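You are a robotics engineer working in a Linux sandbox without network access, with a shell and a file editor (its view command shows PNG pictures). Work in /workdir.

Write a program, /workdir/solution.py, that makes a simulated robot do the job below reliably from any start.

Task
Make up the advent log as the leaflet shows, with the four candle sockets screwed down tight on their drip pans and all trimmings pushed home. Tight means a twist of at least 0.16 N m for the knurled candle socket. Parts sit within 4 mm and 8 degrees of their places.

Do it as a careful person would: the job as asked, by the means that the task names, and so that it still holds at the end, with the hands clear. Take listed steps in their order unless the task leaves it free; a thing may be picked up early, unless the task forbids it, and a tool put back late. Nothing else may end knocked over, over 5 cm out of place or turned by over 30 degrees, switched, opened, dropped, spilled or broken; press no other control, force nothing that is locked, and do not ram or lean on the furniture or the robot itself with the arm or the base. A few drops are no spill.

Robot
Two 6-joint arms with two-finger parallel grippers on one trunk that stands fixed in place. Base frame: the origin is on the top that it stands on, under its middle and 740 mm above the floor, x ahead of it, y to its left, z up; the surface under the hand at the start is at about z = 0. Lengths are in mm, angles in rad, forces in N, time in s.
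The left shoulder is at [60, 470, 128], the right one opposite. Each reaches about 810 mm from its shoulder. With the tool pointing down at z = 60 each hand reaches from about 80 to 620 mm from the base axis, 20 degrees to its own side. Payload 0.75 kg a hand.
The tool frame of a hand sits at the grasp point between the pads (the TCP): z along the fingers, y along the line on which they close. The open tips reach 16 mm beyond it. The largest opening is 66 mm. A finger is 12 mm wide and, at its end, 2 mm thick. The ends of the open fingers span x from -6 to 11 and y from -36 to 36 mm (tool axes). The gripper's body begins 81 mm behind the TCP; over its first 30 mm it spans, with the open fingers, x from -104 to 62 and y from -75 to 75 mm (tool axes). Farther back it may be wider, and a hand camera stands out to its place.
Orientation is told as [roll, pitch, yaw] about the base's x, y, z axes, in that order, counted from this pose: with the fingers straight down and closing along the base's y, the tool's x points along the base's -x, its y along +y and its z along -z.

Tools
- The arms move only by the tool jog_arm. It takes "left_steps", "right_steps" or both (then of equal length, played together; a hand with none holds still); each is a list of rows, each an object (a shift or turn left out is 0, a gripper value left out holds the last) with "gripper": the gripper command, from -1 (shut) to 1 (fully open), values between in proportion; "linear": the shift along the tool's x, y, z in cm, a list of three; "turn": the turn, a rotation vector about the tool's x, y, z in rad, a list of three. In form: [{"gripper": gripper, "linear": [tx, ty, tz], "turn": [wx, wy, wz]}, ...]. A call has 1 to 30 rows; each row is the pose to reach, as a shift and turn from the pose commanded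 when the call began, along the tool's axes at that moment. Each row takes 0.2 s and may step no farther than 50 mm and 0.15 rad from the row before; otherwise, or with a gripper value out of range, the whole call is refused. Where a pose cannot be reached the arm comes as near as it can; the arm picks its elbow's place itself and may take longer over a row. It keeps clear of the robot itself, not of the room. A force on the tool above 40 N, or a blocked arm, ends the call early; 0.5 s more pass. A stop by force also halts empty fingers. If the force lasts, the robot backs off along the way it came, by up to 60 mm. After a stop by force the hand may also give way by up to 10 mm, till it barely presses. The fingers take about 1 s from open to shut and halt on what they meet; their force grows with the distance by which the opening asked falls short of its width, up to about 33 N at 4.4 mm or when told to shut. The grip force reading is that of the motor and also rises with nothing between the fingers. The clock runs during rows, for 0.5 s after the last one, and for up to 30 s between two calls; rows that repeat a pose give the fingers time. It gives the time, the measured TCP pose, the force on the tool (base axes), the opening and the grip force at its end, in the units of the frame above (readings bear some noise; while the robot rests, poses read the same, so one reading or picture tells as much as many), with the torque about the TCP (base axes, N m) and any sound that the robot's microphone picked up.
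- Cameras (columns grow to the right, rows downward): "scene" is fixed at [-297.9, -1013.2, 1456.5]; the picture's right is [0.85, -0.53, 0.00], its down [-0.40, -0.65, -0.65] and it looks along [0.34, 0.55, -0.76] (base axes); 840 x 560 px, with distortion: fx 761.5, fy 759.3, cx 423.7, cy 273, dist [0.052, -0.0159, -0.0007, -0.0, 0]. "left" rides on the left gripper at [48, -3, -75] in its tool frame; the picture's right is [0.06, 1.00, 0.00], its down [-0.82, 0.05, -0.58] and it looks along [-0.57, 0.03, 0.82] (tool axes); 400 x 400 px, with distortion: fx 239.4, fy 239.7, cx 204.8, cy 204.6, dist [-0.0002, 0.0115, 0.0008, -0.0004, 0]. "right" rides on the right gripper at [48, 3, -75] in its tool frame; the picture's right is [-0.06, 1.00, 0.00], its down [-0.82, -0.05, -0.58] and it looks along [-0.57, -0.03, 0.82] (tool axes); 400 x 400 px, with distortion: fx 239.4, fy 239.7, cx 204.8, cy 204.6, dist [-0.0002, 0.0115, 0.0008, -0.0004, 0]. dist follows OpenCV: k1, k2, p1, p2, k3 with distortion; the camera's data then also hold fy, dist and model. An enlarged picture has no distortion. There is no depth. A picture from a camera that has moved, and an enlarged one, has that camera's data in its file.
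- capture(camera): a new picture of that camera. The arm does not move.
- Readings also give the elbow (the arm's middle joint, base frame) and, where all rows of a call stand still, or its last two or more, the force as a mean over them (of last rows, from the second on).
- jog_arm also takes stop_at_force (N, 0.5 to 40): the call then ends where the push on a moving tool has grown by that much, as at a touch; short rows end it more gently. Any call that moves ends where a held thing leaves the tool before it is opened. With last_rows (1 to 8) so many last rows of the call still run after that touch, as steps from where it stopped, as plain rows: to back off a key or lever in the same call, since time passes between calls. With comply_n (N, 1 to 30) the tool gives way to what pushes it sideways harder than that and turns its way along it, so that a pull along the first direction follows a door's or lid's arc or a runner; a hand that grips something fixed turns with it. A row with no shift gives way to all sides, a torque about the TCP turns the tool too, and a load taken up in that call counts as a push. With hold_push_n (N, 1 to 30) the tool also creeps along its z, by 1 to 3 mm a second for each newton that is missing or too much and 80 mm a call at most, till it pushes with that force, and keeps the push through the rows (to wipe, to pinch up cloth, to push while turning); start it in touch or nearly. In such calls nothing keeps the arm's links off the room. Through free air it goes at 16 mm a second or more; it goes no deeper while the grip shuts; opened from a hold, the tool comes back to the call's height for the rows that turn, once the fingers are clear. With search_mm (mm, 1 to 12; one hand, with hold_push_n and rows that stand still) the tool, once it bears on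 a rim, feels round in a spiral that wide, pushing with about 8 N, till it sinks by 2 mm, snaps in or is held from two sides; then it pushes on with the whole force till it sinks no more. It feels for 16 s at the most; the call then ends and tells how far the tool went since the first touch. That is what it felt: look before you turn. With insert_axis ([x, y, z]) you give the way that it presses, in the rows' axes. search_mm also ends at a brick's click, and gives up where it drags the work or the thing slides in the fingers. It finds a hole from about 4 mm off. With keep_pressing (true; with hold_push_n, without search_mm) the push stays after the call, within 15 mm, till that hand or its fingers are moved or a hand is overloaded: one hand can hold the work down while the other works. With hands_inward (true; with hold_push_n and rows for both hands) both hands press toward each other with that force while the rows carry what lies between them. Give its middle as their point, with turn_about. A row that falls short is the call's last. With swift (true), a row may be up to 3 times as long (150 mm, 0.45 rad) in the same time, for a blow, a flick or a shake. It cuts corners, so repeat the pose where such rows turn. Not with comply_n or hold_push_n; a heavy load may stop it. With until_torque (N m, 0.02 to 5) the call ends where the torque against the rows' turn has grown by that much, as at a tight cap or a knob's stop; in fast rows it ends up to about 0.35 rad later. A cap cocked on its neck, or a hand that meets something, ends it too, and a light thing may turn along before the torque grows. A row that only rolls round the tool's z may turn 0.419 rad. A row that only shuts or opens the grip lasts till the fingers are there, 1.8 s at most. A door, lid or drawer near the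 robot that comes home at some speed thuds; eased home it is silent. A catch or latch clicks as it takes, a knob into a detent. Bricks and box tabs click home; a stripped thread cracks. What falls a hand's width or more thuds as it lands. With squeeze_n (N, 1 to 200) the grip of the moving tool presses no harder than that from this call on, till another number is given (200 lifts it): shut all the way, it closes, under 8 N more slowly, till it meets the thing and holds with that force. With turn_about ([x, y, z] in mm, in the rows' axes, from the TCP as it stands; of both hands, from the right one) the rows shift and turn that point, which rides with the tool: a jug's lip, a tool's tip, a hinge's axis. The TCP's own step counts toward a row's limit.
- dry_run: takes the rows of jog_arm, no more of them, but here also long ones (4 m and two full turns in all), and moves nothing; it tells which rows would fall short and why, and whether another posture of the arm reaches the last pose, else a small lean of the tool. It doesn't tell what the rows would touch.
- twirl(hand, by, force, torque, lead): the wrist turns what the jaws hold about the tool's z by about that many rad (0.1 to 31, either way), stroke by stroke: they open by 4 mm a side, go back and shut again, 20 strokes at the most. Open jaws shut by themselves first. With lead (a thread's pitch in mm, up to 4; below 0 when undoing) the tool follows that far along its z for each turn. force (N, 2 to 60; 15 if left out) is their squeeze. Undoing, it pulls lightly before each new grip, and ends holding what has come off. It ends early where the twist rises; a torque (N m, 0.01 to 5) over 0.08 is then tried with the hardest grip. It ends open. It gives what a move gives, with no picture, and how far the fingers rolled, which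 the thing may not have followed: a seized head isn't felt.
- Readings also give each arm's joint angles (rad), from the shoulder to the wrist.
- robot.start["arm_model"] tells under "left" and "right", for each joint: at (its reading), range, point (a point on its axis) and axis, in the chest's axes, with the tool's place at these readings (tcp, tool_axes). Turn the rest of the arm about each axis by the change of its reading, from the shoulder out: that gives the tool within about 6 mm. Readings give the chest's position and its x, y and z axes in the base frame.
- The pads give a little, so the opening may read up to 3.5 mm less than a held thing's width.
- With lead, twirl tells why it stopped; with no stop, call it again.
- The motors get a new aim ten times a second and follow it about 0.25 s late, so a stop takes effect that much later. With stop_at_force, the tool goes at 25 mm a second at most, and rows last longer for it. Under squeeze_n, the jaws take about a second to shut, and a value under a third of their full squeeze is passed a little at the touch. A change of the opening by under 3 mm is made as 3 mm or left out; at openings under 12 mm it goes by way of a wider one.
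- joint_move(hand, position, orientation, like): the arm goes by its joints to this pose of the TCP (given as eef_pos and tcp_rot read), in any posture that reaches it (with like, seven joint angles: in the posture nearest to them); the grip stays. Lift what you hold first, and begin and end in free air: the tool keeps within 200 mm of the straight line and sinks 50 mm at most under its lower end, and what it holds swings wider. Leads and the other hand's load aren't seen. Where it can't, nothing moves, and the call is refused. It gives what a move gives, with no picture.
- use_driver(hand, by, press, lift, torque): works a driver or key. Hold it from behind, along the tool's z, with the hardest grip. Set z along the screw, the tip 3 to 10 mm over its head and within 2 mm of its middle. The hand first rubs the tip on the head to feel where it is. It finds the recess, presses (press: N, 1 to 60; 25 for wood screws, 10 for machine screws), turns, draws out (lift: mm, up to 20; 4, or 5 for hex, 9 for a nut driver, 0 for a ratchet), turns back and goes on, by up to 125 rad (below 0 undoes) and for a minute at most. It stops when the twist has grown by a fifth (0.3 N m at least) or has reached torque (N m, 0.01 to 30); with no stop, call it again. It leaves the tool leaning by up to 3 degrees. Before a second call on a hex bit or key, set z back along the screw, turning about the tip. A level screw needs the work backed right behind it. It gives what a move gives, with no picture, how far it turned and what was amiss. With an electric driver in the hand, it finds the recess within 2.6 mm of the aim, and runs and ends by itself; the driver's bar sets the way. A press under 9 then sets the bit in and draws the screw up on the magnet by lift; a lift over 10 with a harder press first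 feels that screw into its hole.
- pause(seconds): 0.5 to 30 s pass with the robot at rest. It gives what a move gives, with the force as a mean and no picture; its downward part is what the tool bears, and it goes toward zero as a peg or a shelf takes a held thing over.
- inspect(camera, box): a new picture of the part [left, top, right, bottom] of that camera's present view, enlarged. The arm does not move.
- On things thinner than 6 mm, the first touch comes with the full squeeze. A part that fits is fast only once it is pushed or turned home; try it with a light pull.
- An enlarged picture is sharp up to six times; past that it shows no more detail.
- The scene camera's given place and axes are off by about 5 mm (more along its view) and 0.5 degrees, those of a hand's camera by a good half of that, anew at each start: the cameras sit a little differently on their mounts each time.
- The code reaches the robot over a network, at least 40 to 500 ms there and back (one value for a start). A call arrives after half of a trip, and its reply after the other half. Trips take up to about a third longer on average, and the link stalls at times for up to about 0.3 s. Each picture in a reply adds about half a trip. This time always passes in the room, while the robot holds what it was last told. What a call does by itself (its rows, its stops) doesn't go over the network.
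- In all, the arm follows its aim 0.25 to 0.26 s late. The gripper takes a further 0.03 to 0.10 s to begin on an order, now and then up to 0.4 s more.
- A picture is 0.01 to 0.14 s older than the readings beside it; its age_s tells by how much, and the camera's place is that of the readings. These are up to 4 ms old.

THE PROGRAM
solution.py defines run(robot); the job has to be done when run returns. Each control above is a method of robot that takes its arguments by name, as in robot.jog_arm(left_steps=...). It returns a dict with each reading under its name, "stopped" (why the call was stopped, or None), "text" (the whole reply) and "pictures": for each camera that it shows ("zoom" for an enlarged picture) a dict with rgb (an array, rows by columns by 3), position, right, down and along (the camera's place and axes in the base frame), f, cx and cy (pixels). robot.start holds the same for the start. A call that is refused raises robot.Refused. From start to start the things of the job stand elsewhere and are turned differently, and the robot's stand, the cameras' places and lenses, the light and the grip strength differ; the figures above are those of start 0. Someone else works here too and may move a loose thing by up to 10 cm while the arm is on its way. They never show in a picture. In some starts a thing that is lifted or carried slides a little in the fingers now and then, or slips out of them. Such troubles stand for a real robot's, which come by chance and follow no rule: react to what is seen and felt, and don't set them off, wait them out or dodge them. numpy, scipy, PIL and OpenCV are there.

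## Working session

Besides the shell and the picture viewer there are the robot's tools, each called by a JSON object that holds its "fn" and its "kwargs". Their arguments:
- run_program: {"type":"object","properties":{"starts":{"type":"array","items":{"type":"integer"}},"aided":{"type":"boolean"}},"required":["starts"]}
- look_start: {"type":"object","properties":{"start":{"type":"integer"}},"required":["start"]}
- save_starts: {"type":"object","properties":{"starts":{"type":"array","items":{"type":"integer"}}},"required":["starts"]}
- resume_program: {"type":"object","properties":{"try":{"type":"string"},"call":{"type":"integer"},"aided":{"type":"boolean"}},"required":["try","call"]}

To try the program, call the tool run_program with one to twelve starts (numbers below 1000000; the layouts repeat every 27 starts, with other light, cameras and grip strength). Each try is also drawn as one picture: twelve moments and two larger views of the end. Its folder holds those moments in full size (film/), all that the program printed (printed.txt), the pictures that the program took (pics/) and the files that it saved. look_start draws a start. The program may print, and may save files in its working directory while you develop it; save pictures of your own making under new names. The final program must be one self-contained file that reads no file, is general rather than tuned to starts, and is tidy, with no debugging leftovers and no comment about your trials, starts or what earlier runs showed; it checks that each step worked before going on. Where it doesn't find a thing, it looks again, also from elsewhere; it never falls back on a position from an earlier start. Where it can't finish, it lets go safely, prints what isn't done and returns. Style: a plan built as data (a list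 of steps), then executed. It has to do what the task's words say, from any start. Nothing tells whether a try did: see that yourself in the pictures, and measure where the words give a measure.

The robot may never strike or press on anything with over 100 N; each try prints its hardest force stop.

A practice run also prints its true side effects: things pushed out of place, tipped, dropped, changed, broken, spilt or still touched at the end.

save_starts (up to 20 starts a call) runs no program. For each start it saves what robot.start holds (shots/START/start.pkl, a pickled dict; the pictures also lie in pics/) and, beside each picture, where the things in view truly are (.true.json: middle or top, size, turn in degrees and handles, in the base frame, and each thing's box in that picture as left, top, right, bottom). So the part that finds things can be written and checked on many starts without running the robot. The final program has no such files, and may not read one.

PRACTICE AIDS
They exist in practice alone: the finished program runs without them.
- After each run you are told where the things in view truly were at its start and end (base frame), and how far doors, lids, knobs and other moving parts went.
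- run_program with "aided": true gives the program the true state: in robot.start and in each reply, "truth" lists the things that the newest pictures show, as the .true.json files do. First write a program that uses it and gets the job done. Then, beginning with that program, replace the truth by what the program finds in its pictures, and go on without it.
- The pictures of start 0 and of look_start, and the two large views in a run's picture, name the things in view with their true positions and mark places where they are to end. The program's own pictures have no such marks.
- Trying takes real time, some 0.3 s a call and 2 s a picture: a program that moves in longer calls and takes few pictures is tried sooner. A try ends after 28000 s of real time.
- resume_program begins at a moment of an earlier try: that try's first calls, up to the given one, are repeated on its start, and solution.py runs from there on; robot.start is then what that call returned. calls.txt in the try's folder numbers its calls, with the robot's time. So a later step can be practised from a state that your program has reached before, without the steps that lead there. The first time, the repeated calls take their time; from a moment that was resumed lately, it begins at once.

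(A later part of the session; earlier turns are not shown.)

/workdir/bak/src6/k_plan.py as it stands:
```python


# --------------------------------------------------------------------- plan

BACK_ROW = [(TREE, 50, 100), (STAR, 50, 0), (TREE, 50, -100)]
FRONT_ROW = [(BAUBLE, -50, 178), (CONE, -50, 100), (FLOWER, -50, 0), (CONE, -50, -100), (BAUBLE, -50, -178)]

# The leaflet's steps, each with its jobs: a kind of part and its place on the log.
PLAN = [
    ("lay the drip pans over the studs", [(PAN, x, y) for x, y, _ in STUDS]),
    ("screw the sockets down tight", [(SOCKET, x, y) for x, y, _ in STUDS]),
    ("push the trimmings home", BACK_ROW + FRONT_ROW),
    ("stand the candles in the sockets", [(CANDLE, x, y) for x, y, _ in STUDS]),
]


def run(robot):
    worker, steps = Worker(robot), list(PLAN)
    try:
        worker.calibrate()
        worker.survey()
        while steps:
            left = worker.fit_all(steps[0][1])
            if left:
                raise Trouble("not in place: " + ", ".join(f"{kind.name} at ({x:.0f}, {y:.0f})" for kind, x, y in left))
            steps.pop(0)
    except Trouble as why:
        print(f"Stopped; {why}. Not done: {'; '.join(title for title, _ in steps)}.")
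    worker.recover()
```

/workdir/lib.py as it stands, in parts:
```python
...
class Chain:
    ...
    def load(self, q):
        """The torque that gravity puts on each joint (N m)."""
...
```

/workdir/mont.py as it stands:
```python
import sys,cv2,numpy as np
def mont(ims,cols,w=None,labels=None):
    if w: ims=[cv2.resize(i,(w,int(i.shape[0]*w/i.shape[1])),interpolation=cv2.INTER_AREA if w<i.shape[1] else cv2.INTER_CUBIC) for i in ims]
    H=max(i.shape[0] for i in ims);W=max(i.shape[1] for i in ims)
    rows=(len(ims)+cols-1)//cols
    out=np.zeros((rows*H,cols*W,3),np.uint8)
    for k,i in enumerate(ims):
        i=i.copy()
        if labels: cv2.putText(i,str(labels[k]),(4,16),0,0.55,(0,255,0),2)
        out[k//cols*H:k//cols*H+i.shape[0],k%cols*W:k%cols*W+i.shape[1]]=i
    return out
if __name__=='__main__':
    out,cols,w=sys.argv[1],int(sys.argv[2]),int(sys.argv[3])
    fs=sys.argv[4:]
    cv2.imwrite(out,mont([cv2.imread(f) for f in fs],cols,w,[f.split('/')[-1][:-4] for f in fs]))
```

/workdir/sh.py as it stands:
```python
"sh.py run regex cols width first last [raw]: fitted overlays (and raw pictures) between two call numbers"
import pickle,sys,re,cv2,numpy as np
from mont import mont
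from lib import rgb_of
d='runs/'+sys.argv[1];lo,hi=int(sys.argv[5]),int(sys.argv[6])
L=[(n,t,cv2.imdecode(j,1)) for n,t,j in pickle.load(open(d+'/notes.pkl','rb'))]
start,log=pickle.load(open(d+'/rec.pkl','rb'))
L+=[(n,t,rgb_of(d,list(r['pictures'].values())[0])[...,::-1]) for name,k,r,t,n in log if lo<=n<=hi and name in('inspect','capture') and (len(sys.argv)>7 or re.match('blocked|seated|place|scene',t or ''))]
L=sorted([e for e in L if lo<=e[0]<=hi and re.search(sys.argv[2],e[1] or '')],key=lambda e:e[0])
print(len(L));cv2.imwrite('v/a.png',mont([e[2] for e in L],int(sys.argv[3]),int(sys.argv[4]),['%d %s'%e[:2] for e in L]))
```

{"fn": "run_program", "kwargs": {"starts": [120,121,123,124,127,128,131,132,133], "aided": true}}

```text
start 120: the program ran to its end; ended at 2620 s after 1645 calls; force stops 0; side effects: none; picture: runs/031_start120/film.png
truly, at the start (base frame, mm): brass drip pan middle [272.0, 308.0, 24.0], turned -92.0 degrees; red advent candle middle [276.0, 432.0, 56.0], turned -92.0 degrees; brass drip pan middle [209.0, 497.0, 6.0], turned 66.0 degrees; red advent candle middle [344.0, 430.0, 56.0], turned -92.0 degrees; brass drip pan middle [445.0, 298.0, 24.0], turned -2.0 degrees; red advent candle middle [412.0, 428.0, 56.0], turned -92.0 degrees; brass drip pan middle [523.0, 294.0, 17.0], turned -73.0 degrees; red advent candle middle [480.0, 425.0, 56.0], turned -92.0 degrees; mini fir tree middle [549.0, -295.0, 14.0], turned 46.0 degrees; mini fir tree middle [601.0, -383.0, 14.0], turned -10.0 degrees; gold star pick middle [442.0, -206.0, 38.0], turned -115.0 degrees; pine cone pick middle [330.0, -275.0, 40.0], turned -90.0 degrees; pine cone pick middle [398.0, -355.0, 40.0], turned -90.0 degrees; pink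 bauble pick middle [208.0, -70.0, 11.0], turned -132.0 degrees; pink bauble pick middle [330.0, -355.0, 35.0], turned -90.0 degrees; poinsettia pick middle [185.0, -356.0, 25.0], turned 26.0 degrees
truly, at the end (base frame, mm): brass drip pan middle [386.0, 62.0, 42.0], turned -114.0 degrees; red advent candle middle [385.0, 162.0, 104.0], turned -125.0 degrees; brass drip pan middle [385.0, 162.0, 42.0], turned -12.0 degrees; red advent candle middle [386.0, -38.0, 104.0], turned 26.0 degrees; brass drip pan middle [386.0, -139.0, 42.0], turned -115.0 degrees; red advent candle middle [386.0, -138.0, 104.0], turned 77.0 degrees; brass drip pan middle [386.0, -38.0, 42.0], turned -122.0 degrees; red advent candle middle [385.0, 62.0, 104.0], turned -136.0 degrees; mini fir tree middle [429.0, 112.0, 66.0], turned -108.0 degrees; mini fir tree middle [430.0, -88.0, 66.0], turned -163.0 degrees; gold star pick middle [429.0, 12.0, 64.0], turned -88.0 degrees; pine cone pick middle [328.0, 111.0, 52.0], turned 109.0 degrees; pine cone pick middle [329.0, -89.0, 52.0], turned -53.0 degrees; pink bauble pick middle [329.0, 190.0, 47.0], turned -160.0 degrees; pink bauble pick middle [328.0, -166.0, 47.0], turned -67.0 degrees; poinsettia pick middle [329.0, 12.0, 43.0], turned -109.0 degrees
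all steps run; troubles 1
real 4045 s, cpu 150, 347 MB

start 121: the program ran to its end; ended at 2976 s after 1591 calls; force stops 0; side effects: none; picture: runs/031_start121/film.png
truly, at the start (base frame, mm): brass drip pan middle [252.0, 284.0, 24.0], turned -88.0 degrees; red advent candle middle [248.0, 408.0, 56.0], turned -88.0 degrees; brass drip pan middle [351.0, 274.0, 24.0], turned 40.0 degrees; red advent candle middle [316.0, 410.0, 56.0], turned -88.0 degrees; brass drip pan middle [206.0, 169.0, 6.0], turned -37.0 degrees; red advent candle middle [384.0, 412.0, 56.0], turned -88.0 degrees; brass drip pan middle [455.0, 290.0, 24.0], turned -88.0 degrees; red advent candle middle [452.0, 414.0, 56.0], turned -88.0 degrees; mini fir tree middle [445.0, -338.0, 54.0], turned -89.0 degrees; mini fir tree middle [376.0, -259.0, 54.0], turned -89.0 degrees; gold star pick middle [444.0, -258.0, 52.0], turned -89.0 degrees; pine cone pick middle [308.0, -260.0, 40.0], turned -89.0 degrees; pine cone pick middle [544.0, -378.0, 34.0], turned -87.0 degrees; pink bauble pick middle [251.0, -200.0, 11.0], turned 142.0 degrees; pink bauble pick middle [584.0, -297.0, 11.0], turned 128.0 degrees; poinsettia pick middle [241.0, -340.0, 31.0], turned -89.0 degrees
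truly, at the end (base frame, mm): brass drip pan middle [378.0, 160.0, 42.0], turned -89.0 degrees; red advent candle middle [378.0, 159.0, 104.0], turned -110.0 degrees; brass drip pan middle [382.0, -141.0, 42.0], turned -16.0 degrees; red advent candle middle [381.0, -41.0, 104.0], turned 66.0 degrees; brass drip pan middle [381.0, -40.0, 42.0], turned 166.0 degrees; red advent candle middle [382.0, -141.0, 104.0], turned 80.0 degrees; brass drip pan middle [379.0, 60.0, 42.0], turned -123.0 degrees; red advent candle middle [379.0, 59.0, 104.0], turned -134.0 degrees; mini fir tree middle [426.0, -90.0, 66.0], turned -63.0 degrees; mini fir tree middle [423.0, 109.0, 66.0], turned 121.0 degrees; gold star pick middle [424.0, 10.0, 64.0], turned 89.0 degrees; pine cone pick middle [322.0, 108.0, 52.0], turned 125.0 degrees; pine cone pick middle [325.0, -92.0, 52.0], turned -47.0 degrees; pink bauble pick middle [322.0, 186.0, 47.0], turned -161.0 degrees; pink bauble pick middle [325.0, -170.0, 47.0], turned 53.0 degrees; poinsettia pick middle [324.0, 9.0, 43.0], turned -70.0 degrees
all steps run; troubles 1
real 4402 s, cpu 145, 347 MB

start 123: the program ran to its end; ended at 2626 s after 1627 calls; force stops 0; side effects: none; picture: runs/031_start123/film.png
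truly, at the start (base frame, mm): brass drip pan middle [260.0, 281.0, 24.0], turned -90.0 degrees; red advent candle middle [259.0, 405.0, 56.0], turned -90.0 degrees; brass drip pan middle [169.0, 330.0, 6.0], turned 46.0 degrees; red advent candle middle [327.0, 406.0, 56.0], turned -90.0 degrees; brass drip pan middle [396.0, 282.0, 24.0], turned -90.0 degrees; red advent candle middle [395.0, 406.0, 56.0], turned -90.0 degrees; brass drip pan middle [492.0, 291.0, 24.0], turned 24.0 degrees; red advent candle middle [463.0, 407.0, 56.0], turned -90.0 degrees; mini fir tree middle [641.0, -305.0, 14.0], turned -116.0 degrees; mini fir tree middle [560.0, -281.0, 14.0], turned 33.0 degrees; gold star pick middle [488.0, -183.0, 7.0], turned 13.0 degrees; pine cone pick middle [371.0, -214.0, 29.0], turned -89.0 degrees; pine cone pick middle [398.0, -355.0, 40.0], turned -90.0 degrees; pink bauble pick middle [231.0, -49.0, 11.0], turned 128.0 degrees; pink bauble pick middle [330.0, -355.0, 35.0], turned -90.0 degrees; poinsettia pick middle [181.0, -361.0, 25.0], turned -91.0 degrees
truly, at the end (base frame, mm): brass drip pan middle [383.0, -38.0, 42.0], turned 91.0 degrees; red advent candle middle [382.0, 162.0, 104.0], turned -123.0 degrees; brass drip pan middle [382.0, 162.0, 42.0], turned 60.0 degrees; red advent candle middle [384.0, -39.0, 104.0], turned 59.0 degrees; brass drip pan middle [385.0, -138.0, 42.0], turned -179.0 degrees; red advent candle middle [385.0, -138.0, 104.0], turned 118.0 degrees; brass drip pan middle [384.0, 62.0, 42.0], turned -10.0 degrees; red advent candle middle [383.0, 62.0, 104.0], turned -132.0 degrees; mini fir tree middle [429.0, -88.0, 66.0], turned -155.0 degrees; mini fir tree middle [426.0, 112.0, 66.0], turned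 148.0 degrees; gold star pick middle [427.0, 12.0, 64.0], turned 93.0 degrees; pine cone pick middle [326.0, 111.0, 52.0], turned -19.0 degrees; pine cone pick middle [327.0, -89.0, 52.0], turned -52.0 degrees; pink bauble pick middle [325.0, 189.0, 47.0], turned -125.0 degrees; poinsettia pick middle [326.0, 11.0, 43.0], turned -78.0 degrees; knurled candle socket middle [383.0, 62.0, 55.0], turned 107.0 degrees
all steps run; troubles 2
real 4095 s, cpu 152, 349 MB

start 124: the program ran to its end; ended at 2642 s after 1617 calls; force stops 0; side effects: none; picture: runs/031_start124/film.png
truly, at the start (base frame, mm): brass drip pan middle [262.0, 289.0, 24.0], turned -90.0 degrees; red advent candle middle [262.0, 413.0, 56.0], turned -90.0 degrees; brass drip pan middle [186.0, 389.0, 6.0], turned -164.0 degrees; red advent candle middle [330.0, 413.0, 56.0], turned -90.0 degrees; brass drip pan middle [546.0, 272.0, 6.0], turned 12.0 degrees; red advent candle middle [398.0, 413.0, 56.0], turned -90.0 degrees; brass drip pan middle [367.0, 255.0, 24.0], turned 168.0 degrees; mini fir tree middle [539.0, -270.0, 14.0], turned 34.0 degrees; mini fir tree middle [398.0, -275.0, 54.0], turned -90.0 degrees; gold star pick middle [544.0, -352.0, 7.0], turned -103.0 degrees; pine cone pick middle [330.0, -275.0, 40.0], turned -90.0 degrees; pine cone pick middle [398.0, -355.0, 40.0], turned -90.0 degrees; pink bauble pick middle [126.0, -174.0, 11.0], turned 171.0 degrees; pink bauble pick middle [636.0, -303.0, 11.0], turned -115.0 degrees; poinsettia pick middle [98.0, -338.0, 25.0], turned -109.0 degrees; knurled candle socket middle [252.0, 80.0, 14.0], turned 86.0 degrees
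truly, at the end (base frame, mm): brass drip pan middle [386.0, -37.0, 42.0], turned 91.0 degrees; red advent candle middle [384.0, 162.0, 104.0], turned -113.0 degrees; brass drip pan middle [384.0, 162.0, 42.0], turned 162.0 degrees; red advent candle middle [386.0, -38.0, 104.0], turned 68.0 degrees; brass drip pan middle [386.0, 61.0, 42.0], turned -145.0 degrees; red advent candle middle [387.0, -138.0, 104.0], turned 103.0 degrees; brass drip pan middle [387.0, -138.0, 42.0], turned 153.0 degrees; red advent candle middle [385.0, 62.0, 104.0], turned -132.0 degrees; mini fir tree middle [430.0, -88.0, 66.0], turned -135.0 degrees; mini fir tree middle [429.0, 112.0, 66.0], turned 97.0 degrees; gold star pick middle [429.0, 12.0, 64.0], turned -87.0 degrees; pine cone pick middle [327.0, 111.0, 52.0], turned 132.0 degrees; pine cone pick middle [329.0, -88.0, 52.0], turned -52.0 degrees; pink bauble pick middle [327.0, 189.0, 47.0], turned -100.0 degrees; pink bauble pick middle [330.0, -167.0, 47.0], turned -22.0 degrees; poinsettia pick middle [328.0, 11.0, 43.0], turned 68.0 degrees
all steps run; troubles 1
real 3980 s, cpu 150, 348 MB

start 127: the program ran to its end; ended at 2742 s after 1632 calls; force stops 1, the hardest at 43 N; side effects: none; picture: runs/031_start127/film.png
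truly, at the start (base frame, mm): brass drip pan middle [266.0, 305.0, 24.0], turned -90.0 degrees; red advent candle middle [267.0, 429.0, 56.0], turned -90.0 degrees; brass drip pan middle [334.0, 304.0, 24.0], turned -90.0 degrees; red advent candle middle [335.0, 428.0, 56.0], turned -90.0 degrees; brass drip pan middle [402.0, 304.0, 24.0], turned -90.0 degrees; red advent candle middle [403.0, 428.0, 56.0], turned -90.0 degrees; brass drip pan middle [537.0, 471.0, 6.0], turned 14.0 degrees; red advent candle middle [471.0, 428.0, 56.0], turned -90.0 degrees; mini fir tree middle [466.0, -355.0, 54.0], turned -90.0 degrees; mini fir tree middle [564.0, -258.0, 14.0], turned 134.0 degrees; gold star pick middle [466.0, -275.0, 52.0], turned -90.0 degrees; pine cone pick middle [488.0, -110.0, 34.0], turned 92.0 degrees; pine cone pick middle [618.0, -280.0, 34.0], turned -32.0 degrees; pink bauble pick middle [209.0, -89.0, 11.0], turned 62.0 degrees; pink bauble pick middle [361.0, -214.0, 23.0], turned -144.0 degrees; poinsettia pick middle [179.0, -354.0, 25.0], turned 67.0 degrees
truly, at the end (base frame, mm): brass drip pan middle [385.0, 62.0, 42.0], turned -103.0 degrees; red advent candle middle [388.0, 161.0, 104.0], turned -126.0 degrees; brass drip pan middle [383.0, -39.0, 42.0], turned 78.0 degrees; red advent candle middle [383.0, -39.0, 104.0], turned 25.0 degrees; brass drip pan middle [382.0, -139.0, 42.0], turned -159.0 degrees; red advent candle middle [381.0, -139.0, 104.0], turned 114.0 degrees; brass drip pan middle [388.0, 161.0, 42.0], turned -31.0 degrees; red advent candle middle [385.0, 61.0, 104.0], turned -136.0 degrees; mini fir tree middle [426.0, -90.0, 66.0], turned -59.0 degrees; mini fir tree middle [430.0, 110.0, 66.0],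 turned 90.0 degrees; gold star pick middle [428.0, 10.0, 64.0], turned 88.0 degrees; pine cone pick middle [330.0, 112.0, 52.0], turned 64.0 degrees; pine cone pick middle [325.0, -88.0, 52.0], turned 13.0 degrees; pink bauble pick middle [323.0, -166.0, 47.0], turned -86.0 degrees; pink bauble pick middle [331.0, 190.0, 47.0], turned -121.0 degrees; poinsettia pick middle [327.0, 12.0, 43.0], turned 83.0 degrees
all steps run; troubles 2
real 4150 s, cpu 155, 347 MB

start 128: the program ran to its end; ended at 3974 s after 2934 calls; force stops 0; side effects: none; picture: runs/031_start128/film.png
truly, at the start (base frame, mm): brass drip pan middle [251.0, 296.0, 24.0], turned -87.0 degrees; red advent candle middle [244.0, 419.0, 56.0], turned -87.0 degrees; brass drip pan middle [194.0, 110.0, 6.0], turned -161.0 degrees; red advent candle middle [312.0, 423.0, 56.0], turned -87.0 degrees; brass drip pan middle [438.0, 271.0, 24.0], turned -92.0 degrees; red advent candle middle [380.0, 427.0, 56.0], turned -87.0 degrees; brass drip pan middle [480.0, 376.0, 24.0], turned -169.0 degrees; red advent candle middle [448.0, 431.0, 56.0], turned -87.0 degrees; mini fir tree middle [613.0, -304.0, 14.0], turned -146.0 degrees; mini fir tree middle [369.0, -214.0, 14.0], turned -73.0 degrees; gold star pick middle [493.0, -168.0, 7.0], turned -142.0 degrees; pine cone pick middle [330.0, -275.0, 40.0], turned -90.0 degrees; pine cone pick middle [523.0, -284.0, 34.0], turned 143.0 degrees; pink bauble pick middle [215.0, -77.0, 11.0], turned 55.0 degrees; pink bauble pick middle [330.0, -355.0, 35.0], turned -90.0 degrees; poinsettia pick middle [206.0, -318.0, 15.0], turned 54.0 degrees
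truly, at the end (base frame, mm): brass drip pan middle [378.0, 57.0, 42.0], turned -101.0 degrees; red advent candle middle [379.0, 156.0, 104.0], turned -125.0 degrees; brass drip pan middle [377.0, -43.0, 42.0], turned 176.0 degrees; red advent candle middle [378.0, -44.0, 104.0], turned 58.0 degrees; brass drip pan middle [378.0, -143.0, 42.0], turned -116.0 degrees; red advent candle middle [378.0, -144.0, 104.0], turned 68.0 degrees; brass drip pan middle [378.0, 157.0, 42.0], turned 156.0 degrees; red advent candle middle [378.0, 57.0, 104.0], turned -133.0 degrees; mini fir tree middle [422.0, -94.0, 66.0], turned 178.0 degrees; mini fir tree middle [422.0, 106.0, 66.0], turned 83.0 degrees; gold star pick middle [422.0, 6.0, 64.0], turned 90.0 degrees; pine cone pick middle [321.0, 107.0, 52.0], turned 108.0 degrees; pine cone pick middle [321.0, -94.0, 52.0], turned 176.0 degrees; pink bauble pick middle [321.0, 185.0, 47.0], turned 157.0 degrees; pink bauble pick middle [320.0, -172.0, 47.0], turned -68.0 degrees; poinsettia pick middle [266.0, -470.0, 19.0], turned 61.0 degrees
push the trimmings home 3658s LEFT [('poinsettia', -50, 0)]
Traceback (most recent call last):
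  File "solution.py", line 2406, in run
    try: dev(robot)
         ~~~^^^^^^^
  File "solution.py", line 2435, in dev
    left=action(w,jobs)
  File "solution.py", line 1966, in look_over
    return self.fit_all([job for job in jobs if not self.is_done(views, *job)])
                                                    ~~~~~~~~~~~~^^^^^^^^^^^^^
  File "solution.py", line 1971, in is_done
    part = min((part for part in self.world.parts if part.kind is kind), key=lambda part: norm(part.foot - goal.point))
ValueError: min() iterable argument is empty

real 5050 s, cpu 362, 372 MB

start 131: the program ran to its end; ended at 2780 s after 1642 calls; force stops 1, the hardest at 40 N; side effects: none; picture: runs/031_start131/film.png
truly, at the start (base frame, mm): brass drip pan middle [262.0, 339.0, 24.0], turned -90.0 degrees; red advent candle middle [262.0, 463.0, 56.0], turned -90.0 degrees; brass drip pan middle [216.0, 212.0, 6.0], turned -165.0 degrees; red advent candle middle [330.0, 463.0, 56.0], turned -90.0 degrees; brass drip pan middle [398.0, 339.0, 24.0], turned -90.0 degrees; red advent candle middle [398.0, 463.0, 56.0], turned -90.0 degrees; brass drip pan middle [493.0, 369.0, 24.0], turned 97.0 degrees; red advent candle middle [466.0, 463.0, 56.0], turned -90.0 degrees; mini fir tree middle [466.0, -305.0, 54.0], turned -90.0 degrees; mini fir tree middle [483.0, -49.0, 14.0], turned -157.0 degrees; gold star pick middle [637.0, -245.0, 7.0], turned 70.0 degrees; pine cone pick middle [310.0, -182.0, 40.0], turned -2.0 degrees; pine cone pick middle [398.0, -305.0, 40.0], turned -90.0 degrees; pink bauble pick middle [164.0, -69.0, 11.0], turned 162.0 degrees; pink bauble pick middle [330.0, -305.0, 35.0], turned -90.0 degrees; poinsettia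 pick middle [206.0, -311.0, 15.0], turned -30.0 degrees
truly, at the end (base frame, mm): brass drip pan middle [380.0, 113.0, 42.0], turned -101.0 degrees; red advent candle middle [380.0, 212.0, 104.0], turned -125.0 degrees; brass drip pan middle [382.0, -87.0, 42.0], turned 157.0 degrees; red advent candle middle [382.0, 13.0, 104.0], turned -147.0 degrees; brass drip pan middle [383.0, 12.0, 42.0], turned -124.0 degrees; red advent candle middle [383.0, -88.0, 104.0], turned 32.0 degrees; brass drip pan middle [381.0, 213.0, 42.0], turned 73.0 degrees; red advent candle middle [381.0, 112.0, 104.0], turned -135.0 degrees; mini fir tree middle [426.0, -37.0, 66.0], turned -64.0 degrees; mini fir tree middle [424.0, 162.0, 66.0], turned -53.0 degrees; gold star pick middle [426.0, 63.0, 64.0], turned 87.0 degrees; pine cone pick middle [324.0, 162.0, 52.0], turned 166.0 degrees; pine cone pick middle [325.0, -38.0, 52.0], turned -52.0 degrees; pink bauble pick middle [323.0, 240.0, 47.0], turned -133.0 degrees; pink bauble pick middle [326.0, -116.0, 47.0], turned -68.0 degrees; poinsettia pick middle [324.0, 62.0, 43.0], turned -160.0 degrees
all steps run; troubles 3
real 4187 s, cpu 151, 351 MB

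start 132: the program ran to its end; ended at 2904 s after 1589 calls; force stops 0; side effects: none; picture: runs/031_start132/film.png
truly, at the start (base frame, mm): brass drip pan middle [276.0, 290.0, 24.0], turned -87.0 degrees; red advent candle middle [269.0, 414.0, 56.0], turned -87.0 degrees; brass drip pan middle [163.0, 179.0, 6.0], turned -56.0 degrees; red advent candle middle [337.0, 417.0, 56.0], turned -87.0 degrees; brass drip pan middle [372.0, 276.0, 24.0], turned -169.0 degrees; red advent candle middle [405.0, 421.0, 56.0], turned -87.0 degrees; brass drip pan middle [506.0, 285.0, 24.0], turned 113.0 degrees; red advent candle middle [473.0, 425.0, 56.0], turned -87.0 degrees; mini fir tree middle [594.0, -305.0, 14.0], turned 45.0 degrees; mini fir tree middle [398.0, -275.0, 54.0], turned -90.0 degrees; gold star pick middle [563.0, -351.0, 7.0], turned 100.0 degrees; pine cone pick middle [334.0, -213.0, 28.0], turned -81.0 degrees; pine cone pick middle [492.0, -108.0, 34.0], turned 78.0 degrees; pink bauble pick middle [193.0, -317.0, 11.0], turned -33.0 degrees; pink bauble pick middle [330.0, -355.0, 35.0], turned -90.0 degrees; poinsettia pick middle [262.0, -355.0, 31.0], turned -90.0 degrees
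truly, at the end (base frame, mm): brass drip pan middle [385.0, 62.0, 42.0], turned -100.0 degrees; red advent candle middle [385.0, 62.0, 104.0], turned -135.0 degrees; brass drip pan middle [386.0, -38.0, 42.0], turned 158.0 degrees; red advent candle middle [385.0, -139.0, 104.0], turned 103.0 degrees; brass drip pan middle [385.0, -139.0, 42.0], turned 135.0 degrees; red advent candle middle [385.0, -39.0, 104.0], turned 35.0 degrees; brass drip pan middle [385.0, 161.0, 42.0], turned 80.0 degrees; red advent candle middle [385.0, 161.0, 104.0], turned -129.0 degrees; mini fir tree middle [429.0, -88.0, 66.0], turned -166.0 degrees; mini fir tree middle [429.0, 111.0, 66.0], turned 97.0 degrees; gold star pick middle [429.0, 11.0, 64.0], turned -91.0 degrees; pine cone pick middle [328.0, 111.0, 52.0], turned -129.0 degrees; pine cone pick middle [328.0, -89.0, 52.0], turned 100.0 degrees; pink bauble pick middle [327.0, 189.0, 47.0], turned 132.0 degrees; pink bauble pick middle [328.0, -167.0, 47.0], turned -68.0 degrees; poinsettia pick middle [328.0, 11.0, 43.0], turned -73.0 degrees
all steps run; troubles 2
real 4146 s, cpu 140, 348 MB

start 133: the program ran to its end; ended at 2649 s after 1691 calls; force stops 1, the hardest at 40 N; side effects: none; picture: runs/031_start133/film.png
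truly, at the start (base frame, mm): brass drip pan middle [262.0, 289.0, 24.0], turned -90.0 degrees; red advent candle middle [262.0, 413.0, 56.0], turned -90.0 degrees; brass drip pan middle [396.0, 328.0, 24.0], turned 8.0 degrees; red advent candle middle [330.0, 413.0, 56.0], turned -90.0 degrees; brass drip pan middle [205.0, 20.0, 6.0], turned 6.0 degrees; red advent candle middle [398.0, 413.0, 56.0], turned -90.0 degrees; brass drip pan middle [556.0, 431.0, 6.0], turned 110.0 degrees; red advent candle middle [466.0, 413.0, 56.0], turned -90.0 degrees; mini fir tree middle [466.0, -355.0, 54.0], turned -90.0 degrees; mini fir tree middle [579.0, -361.0, 14.0], turned -8.0 degrees; gold star pick middle [466.0, -275.0, 52.0], turned -90.0 degrees; pine cone pick middle [398.0, -213.0, 28.0], turned -144.0 degrees; pine cone pick middle [398.0, -355.0, 40.0], turned -90.0 degrees; pink bauble pick middle [213.0, -182.0, 11.0], turned -155.0 degrees; pink bauble pick middle [545.0, -252.0, 11.0], turned 116.0 degrees; poinsettia pick middle [139.0, -355.0, 25.0], turned -126.0 degrees
truly, at the end (base frame, mm): brass drip pan middle [383.0, -39.0, 42.0], turned -137.0 degrees; red advent candle middle [383.0, 161.0, 104.0], turned -124.0 degrees; brass drip pan middle [384.0, 62.0, 42.0], turned -26.0 degrees; red advent candle middle [384.0, -39.0, 104.0], turned 66.0 degrees; brass drip pan middle [383.0, -139.0, 42.0], turned -29.0 degrees; red advent candle middle [384.0, -139.0, 104.0], turned 111.0 degrees; brass drip pan middle [383.0, 161.0, 42.0], turned -141.0 degrees; red advent candle middle [384.0, 61.0, 104.0], turned -135.0 degrees; mini fir tree middle [427.0, 111.0, 66.0], turned -47.0 degrees; mini fir tree middle [428.0, -89.0, 66.0],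 turned 120.0 degrees; gold star pick middle [427.0, 11.0, 64.0], turned 90.0 degrees; pine cone pick middle [326.0, 111.0, 52.0], turned 75.0 degrees; pine cone pick middle [327.0, -89.0, 52.0], turned -51.0 degrees; pink bauble pick middle [326.0, 189.0, 47.0], turned -109.0 degrees; pink bauble pick middle [327.0, -167.0, 47.0], turned 106.0 degrees; poinsettia pick middle [326.0, 11.0, 43.0], turned 43.0 degrees
all steps run; troubles 4
real 4015 s, cpu 154, 348 MB
```

```bash
cd /workdir
awk '/JOB poins/{p=1} /JOB (tree|pine|bauble|star|candle)/{p=0} p' runs/031_start128/log.txt | grep -vE ' reg | over |find_log|REFUSED|  pre ' | tr -s ' ' | cut -c1-150 | head -36; grep -c 'found' runs/031_start128/log.txt; grep 'found poins' runs/031_start128/log.txt | head -3
```

```text
1213 1916s JOB poinsettia -50 0
1218 1921s sight poinsettia [ 190.2 -316.6 27.5] t52 q0.34 -> poinsettia [ 190.8 -315.4 24. ] t54 q0.41
1218 1921s hop right pitch 30 w 50 cost 0.3+0.3 [318.2 7.7 17.9] 0.0 final
1226 1933s grip miss [-0.2 0.1 0.3] gap 40.9 of 50.0 F [ 0.3 2.7 -0.4]
1227 1936s lifted [-1.3 0.4 25.9] gap 33.0 F [-0.3 -1.1 -7. ]
1235 1947s observe poinsettia [312.7 8.9 89.8] t3 q0.27 foot change [-6.1 0.8 -2.1] axis change 2.9 at [-7.6 1.7 11.9]
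1241 1954s observe poinsettia [318.8 6.8 86.3] t1 q0.23 foot change [-0.1 0.6 0.5] axis change 0.5 at [ 0.1 -0.9 8.4]
1247 1968s probe [ 3. -1.1 -1.6] F [2. 7.8 9.2] gap 31.0
1253 1981s probe [ 5.6 -0.6 -2.2] F [2.5 7.8 7.7] gap 31.0
1254 1983s deeper [10.4 -2.5 -4.9] F [2.4 5.7 7.8] gap 31.0
1258 1991s probe [-2. 0.2 -4.6] F [0.2 3.5 4.4] gap 31.0
1259 1993s deeper [ 0.4 -0.8 -6.4] F [0.5 2.2 6.6] gap 31.0
1264 2003s probe [ 1.1 1.7 -6.8] F [1.1 6.5 4.8] gap 31.0
1265 2005s deeper [ 2.9 1.3 -7.5] F [2.5 6.4 5.7] gap 31.0
1269 2009s observe poinsettia [322.8 7.6 74. ] t30 q0.19 foot change [-18.7 6.3 9.7] axis change 30.8 at [-15.2 7.5 1.8]
1276 2017s observe poinsettia [325.9 7. 85.5] t31 q0.37 foot change [ 2.3 -1. -0.7] axis change 1.3 at [-14.3 9.8 13.4]
1276 2017s new stance None
1276 2017s TROUBLE the poinsettia sits too askew in the fingers
1302 2055s sight poinsettia [220.8 -79.7 24.1] t65 q0.41 -> poinsettia [220.8 -79.7 24.1] t58 q-0.24
1365 2118s found candle [382.6 426.2 66.5] t0 q0.29 s55
1365 2118s found candle [449.8 429. 63. ] t0 q0.46 s55
1411 2168s found candle [451.7 429.9 60.8] t0 q0.42 s62
1411 2168s found poinsettia [ 233.8 -465.5 54.9] t8 q0.15 s16
1415 2179s sight poinsettia [ 233.8 -465.5 54.9] t8 q0.15 -> poinsettia [ 243.9 -458.2 47.1] t48 q0.21
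1431 2197s found poinsettia [ 330.9 -344.9 36.1] t18 q0.08 s11
1435 2204s sight poinsettia [ 330.9 -344.9 36.1] t18 q0.08 -> poinsettia [ 326.1 -350.9 39.5] t58 q0.04
1498 2269s found candle [383.9 426. 69.3] t0 q0.31 s58
1544 2321s found poinsettia [ 233.5 -465.4 55.7] t7 q0.15 s17
1548 2333s sight poinsettia [ 233.5 -465.4 55.7] t7 q0.15 -> poinsettia [ 243.3 -458.6 47.6] t59 q0.23
1564 2352s found poinsettia [ 331.3 -344.6 35.1] t18 q0.07 s10
1568 2358s sight poinsettia [ 331.3 -344.6 35.1] t18 q0.07 -> poinsettia [ 325.7 -351.6 40.5] t57 q0.04
1631 2423s found poinsettia [410.7 489.2 54.3] t0 q0.06 s2
1635 2435s sight poinsettia [410.7 489.2 54.3] t0 q0.06 -> poinsettia [410.7 489.2 54.3] t0 q-0.11
1696 2501s found candle [384.3 425.6 69.7] t0 q0.30 s58
1742 2550s found poinsettia [ 559.2 -120. 48.7] t41 q0.06 s4
1746 2563s sight poinsettia [ 559.2 -120. 48.7] t41 q0.06 -> poinsettia [ 569.2 -114.7 37.9] t0 q0.26
51
91 110s  found poinsettia [ 190.2 -316.6   27.5] t52 q0.34 s66
1411 2168s  found poinsettia [ 233.8 -465.5   54.9] t8 q0.15 s16
1431 2197s  found poinsettia [ 330.9 -344.9   36.1] t18 q0.08 s11
```

```bash
cd /workdir; python3 sh.py 031_start128 'poinsettia' 6 215 1226 1416; awk '$1>1276 && $1<=1302' runs/031_start128/log.txt | cut -c1-140; python3 - <<'E'
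import pickle,numpy as np
start,log=pickle.load(open('/workdir/runs/031_start128/rec.pkl','rb'))
last=None
for name,k,r,t,n in log:
    if 1270<n<1420 and isinstance(r,dict):
        p=[x for x in r.get('truth') or [] if 'poins' in str(x.get('name',x))]
        s=str(p[0].get('middle')) if p else None
        if n<1300 or (s and s!=last): print(n,name,t,np.round(r['right_eef_pos']),r['right_finger_gap'],np.round(r['right_wrist_force']),s or '', 'THUD'*('thud' in r['text']))
        last=s or last
E
```

```text
12
1297 2048s  find_log [-1.7  4.   0. ] 3.8837140805477026
1302 2055s  sight poinsettia [220.8 -79.7  24.1] t65 q0.41 -> poinsettia [220.8 -79.7  24.1] t58 q-0.24
1271 jog_arm observe poinsettia [322.  12.  84.] 31.0 [-1. -3. -0.]  
1272 joint_move observe poinsettia [322.  12.  84.] 31.0 [-1. -2. -1.]  
1273 joint_move observe poinsettia [322.  12.  85.] 31.0 [ -4. -12.  -2.]  Traceback (most recent call last):
  File "<stdin>", line 8, in <module>
KeyError: 'right_eef_pos'
```

View /workdir/v/a.png

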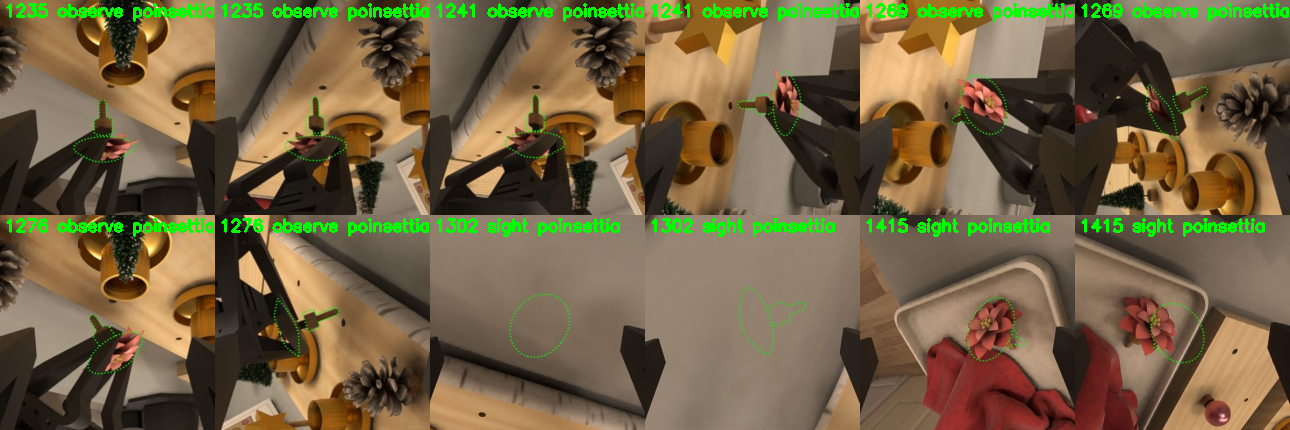

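```bash
cd /workdir; python3 - <<'E'
import pickle,numpy as np
start,log=pickle.load(open('/workdir/runs/031_start128/rec.pkl','rb'))
for name,k,r,t,n in log:
    if 1276<n<1294 and isinstance(r,dict) and 'right_eef_pos' in r:
        g=[s.get('gripper') for s in k.get('right_steps',[])][:1]
        print(n,name,np.round(r['right_eef_pos']),g,r['right_finger_gap'],r['right_gripper_force'],'THUD'*('thud' in r['text']))
E
for r in runs/029* runs/03[01]*; do grep -A1 -E 'grip miss.* of 50' $r/log.txt | grep -oE 'gap [0-9.]+' | tr '\n' ' '; echo -n '| '; done; echo; for s in 120 121 123 124 127 131 132 133; do grep -E 'TROUBLE|LOG MOVED|NO HOP|UNSEEN|RECOVER|press stopped|hop stroke|deeper on' runs/031_start$s/log.txt | cut -c1-110 | sed "s/^/$s: /"; done; grep -h 'over?' runs/031*/log.txt | sed -E 's/.*over\? ([0-9]) ([a-z ]+) \[.* q[-0-9.]+ ([-0-9.]+) .*/\2:\3/' | sort -t: -k1,1 -k2,2n | awk -F: '{a[$1]=a[$1]" "$2} END{for(k in a)print k,substr(a[k],1,60)}'
```

```text
1277 jog_arm [322.  12.  86.] [] 31.0 8.2 
1278 jog_arm [322.  12.  86.] [] 31.0 7.9 
1279 jog_arm [322.  13.  86.] [] 31.0 8.8 
1280 joint_move [322.  13.  86.] [] 31.0 8.4 
1281 jog_arm [322.  13.  87.] [] 31.0 8.1 
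1282 jog_arm [324.  14. 126.] [None] 31.0 7.6 
1283 joint_move [307. -17. 163.] [] 31.0 7.6 
1284 joint_move [227. -76.  53.] [] 31.0 8.0 
1285 jog_arm [228. -76.  42.] [None] 31.0 8.2 
1286 jog_arm [225. -76.  27.] [None] 31.0 8.7 
1287 jog_arm [225. -76.  27.] [None] 31.0 8.1 
1288 jog_arm [226. -76.  27.] [0.36363636363636354] 45.2 0.9 
1289 jog_arm [226. -76.  87.] [None] 45.2 0.9 
1290 joint_move [ 251. -470.  304.] [] 45.2 1.1 
1291 jog_arm [ 251. -470.  304.] [1.0] 66.0 0.0 THUD
1292 joint_move [ 251. -470.  304.] [] 66.0 0.1 
gap 46.1 gap 33.3 | gap 46.8 gap 35.6 | gap 45.9 gap 33.7 | gap 47.4 gap 34.9 | gap 45.6 gap 31.2 | gap 44.5 gap 32.1 | gap 37.4 gap 29.9 | gap 46.0 gap 32.8 | gap 46.8 gap 31.8 gap 44.2 gap 24.5 | gap 42.2 gap 30.0 gap 41.2 gap 25.1 | gap 36.6 gap 31.1 | gap 46.8 gap 35.6 | gap 37.6 gap 29.8 | gap 46.1 gap 33.1 | gap 37.4 gap 30.7 | gap 45.9 gap 34.6 | gap 36.5 gap 29.4 | gap 43.7 gap 33.1 | gap 33.8 gap 31.7 | gap 46.0 gap 32.2 | gap 43.5 gap 32.4 | gap 34.6 gap 29.8 | gap 45.9 gap 34.3 | gap 40.9 gap 33.0 | gap 48.1 gap 34.3 | gap 45.8 gap 31.7 gap 44.2 gap 25.0 | gap 46.3 gap 33.0 | 
120: 1235 1993s  TROUBLE the right arm stopped in row 7 (right hand): the force on the tool changed by as much as w
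120: 1333 2147s   deeper on [-1.   1.6 -9.1] F [2.  2.4 7.7] gap 34.9
121: 910 1743s   deeper on [  1.4  -0.8 -11.5] F [ 2.2 -2.7  4.5] gap 30.8
121: 964 1835s   deeper on [ -0.5   0.7 -13.4] F [4.5 9.4 8. ] gap 34.7
121: 1000 1902s   deeper on [ 1.5  1.3 -9.9] F [ 3.1 10.3  7. ] gap 34.7
121: 1063 2038s  TROUBLE the pine cone sits too askew in the fingers
123: 306 469s  TROUBLE the socket is not where it was
123: 885 1491s  TROUBLE the right arm cannot reach there
124: 1154 1918s   deeper on [  0.2   3.9 -11.4] F [4.5 8.7 7.7] gap 34.6
124: 1162 1928s  TROUBLE the pine cone finds no way in
127: 292 449s  hop stroke left [50.  -0.   0.3]
127: 801 1424s  TROUBLE the bauble sits too askew in the fingers
127: 905 1586s   deeper on [-0.2 -0.8 -7.7] F [-1.3 -2.   6.1] gap 34.7
127: 916 1604s   press stopped stopped in row 4 (right hand): the force on the tool passed its limit at 43 N (the r
127: 917 1605s  TROUBLE the right arm stopped in row 1 (right hand): the held thing left the tool; the commanded po
131: 662 1141s  TROUBLE the left arm stopped in row 7 (left hand): the force on the tool changed by as much as was 
131: 685 1178s  TROUBLE the left arm stopped in row 7 (left hand): the force on the tool changed by as much as was 
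131: 1006 1769s  TROUBLE the fingers missed the star
131: 1464 2502s   press stopped stopped in row 4 (left hand): the force on the tool passed its limit at 40 N (the r
132: 529 959s  TROUBLE the socket is not where it was
132: 550 991s  TROUBLE the socket is not where it was
132: 954 1785s   deeper on [ 0.4  4.1 -6.1] F [-0.4  1.5 10. ] gap 35.8
133: 155 226s  TROUBLE the drip pan sits too askew in the fingers
133: 290 426s  TROUBLE the right arm stopped (right hand): the force on the tool passed its limit at 40 N (the read
133: 849 1378s  TROUBLE the pine cone sits too askew in the fingers
133: 1143 1824s  TROUBLE the tree sits too askew in the fingers
star  1.09 1.14 1.15 1.19 1.26 1.27 1.33 1.36 1.37
pine cone  2.26 2.56 2.60 2.60 2.61 2.65 2.66 2.69 2.70 2.70 2.74 2.75
bauble  1.53 1.59 1.69 1.71 1.73 1.74 1.75 1.77 1.78 1.78 1.81 1.81
candle  2.08 2.13 2.21 2.22 2.28 2.29 2.33 2.36 2.36 2.36 2.38 2.38
tree  1.60 2.14 2.21 2.27 2.32 2.34 2.34 2.41 2.48 2.49 2.52 2.56
poinsettia  1.66 1.68 1.69 1.71 1.71 1.71 1.72 1.73
```

```bash
cd /workdir && ls src && grep -n "def put_down" -A60 src/j_work.py
```

```text
a_geometry.py
b_solids.py
c_arm.py
d_calib.py
e1_parts.py
e2_fit.py
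e3_survey.py
f_motion.py
g_world.py
h_grasp.py
i_eyes.py
j_work.py
k_plan.py
399:    def put_down(self, arm):
400-        """Lay what an arm holds on a free spot of the table, as low as the grip lets it."""
401-        part, solids = arm.held, self.obstacles(arm)
402-        arm.withdraw(Z * 40, Z * 20)
403-        leans = frame(turn(np.outer(rad([0, -20, 20, -35, 35, -50, 50]), Y)) @ DOWN)
404-        tools = (SPINS[::2, None] @ leans).reshape(-1, 4, 4)
405-        balls = np.r_[hand_balls(arm.gap + 14), load_of(arm)]
406-        lowest = (apply(tools, balls[:, :3])[..., 2] - balls[:, 3]).min(1)
407-        middles = apply(tools @ arm.grip, part.kind.middle)
408-        spots = np.array([[x, y, 0] for x in (180, 220) for y in range(-160, 201, 40)], float)
409-        shifts = spots[:, None] - middles * (1, 1, 0) + np.outer(1 - lowest, Z)
410-        tools = shifted(tools, shifts).reshape(-1, 4, 4)
411-        index, q = solve_all(arm, tools, 0.2)
412-        cost = apply(tools[index] @ arm.grip, part.kind.middle)[:, 2] / 10 + awkwardness(q)
413-        best = first_clear(arm, q, cost, [solid for solid in solids if solid is not TABLE], 25, load=load_of(arm))
414-        if best is not None:
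415-            self.come_to(arm, shifted(tools[index[best]], Z * 15), q[best])
416-            arm.glide(shifted(tools[index[best]], -Z * 2), step=3.0, free=False)
417-        self.let_go(arm, min(OPEN, arm.gap + 14))
418-
419-    def recover(self):
420-        """After a mishap: empty the hands gently and take them out of the way."""
421-        for arm in sorted(self.arms, key=lambda arm: arm.pose[2, 3] < 200 and arm.gap < OPEN - 3):
422-            try:
423-                if arm.held:
424-                    self.put_down(arm)
425-                elif arm.pose[2, 3] < 200 and arm.gap < OPEN - 3:
426-                    self.let_go(arm, min(OPEN, max(arm.gap, arm.width) + 14))
427-                self.park(arm)
428-                arm.fingers(OPEN)
429-            except Trouble:
430-                say(' RECOVER', last_error()) #dev
431-                continue
```

```bash
cd /workdir && grep -n "def recover" -A60 src/j_work.py; cat src/k_plan.py; cat ed.py
```

```text
419:    def recover(self):
420-        """After a mishap: empty the hands gently and take them out of the way."""
421-        for arm in sorted(self.arms, key=lambda arm: arm.pose[2, 3] < 200 and arm.gap < OPEN - 3):
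422-            try:
423-                if arm.held:
424-                    self.put_down(arm)
425-                elif arm.pose[2, 3] < 200 and arm.gap < OPEN - 3:
426-                    self.let_go(arm, min(OPEN, max(arm.gap, arm.width) + 14))
427-                self.park(arm)
428-                arm.fingers(OPEN)
429-            except Trouble:
430-                say(' RECOVER', last_error()) #dev
431-                continue


# --------------------------------------------------------------------- plan

# A job is a kind of part and its place on the log.
PANS, SOCKETS, CANDLES = ([(kind, x, y) for x, y, _ in STUDS] for kind in (PAN, SOCKET, CANDLE))
BACK_ROW = [(TREE, 50, 100), (STAR, 50, 0), (TREE, 50, -100)]
FRONT_ROW = [(BAUBLE, -50, 178), (CONE, -50, 100), (FLOWER, -50, 0), (CONE, -50, -100), (BAUBLE, -50, -178)]

# The leaflet's steps: what each is called, how it is done, and its jobs.
PLAN = [
    ("lay the drip pans over the studs", Worker.fit_all, PANS),
    ("screw the sockets down tight", Worker.fit_all, SOCKETS),
    ("push the trimmings home", Worker.fit_all, BACK_ROW + FRONT_ROW),
    ("stand the candles in the sockets", Worker.fit_all, CANDLES),
    ("look the log over", Worker.look_over, BACK_ROW + FRONT_ROW + CANDLES),
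]


def run(robot):
    worker, steps = Worker(robot), list(PLAN)
    try:
        worker.calibrate()
        worker.survey()
        while steps:
            title, action, jobs = steps[0]
            left = action(worker, jobs)
            if left:
                raise Trouble("not in place: " + ", ".join(f"{kind.name} at ({x:.0f}, {y:.0f})" for kind, x, y in left))
            print(f"Done: {title}.")
            steps.pop(0)
    except (Trouble, ValueError) as why:
        print(f"Stopped; {why}. Not done: {'; '.join(title for title, _, _ in steps)}.")
    worker.recover()
def sub(f,a,b):
    f='/workdir/src/'+f;s=open(f).read();assert s.count(a)==1,(f,a,s.count(a));open(f,'w').write(s.replace(a,b))
def swap(f,a,b,new):
    "replace from marker a up to (not including) marker b"
    f='/workdir/src/'+f;s=open(f).read();assert s.count(a)==1,(f,a,s.count(a));i=s.index(a);j=s.index(b,i+1) if b else len(s);open(f,'w').write(s[:i]+new+s[j:])
```

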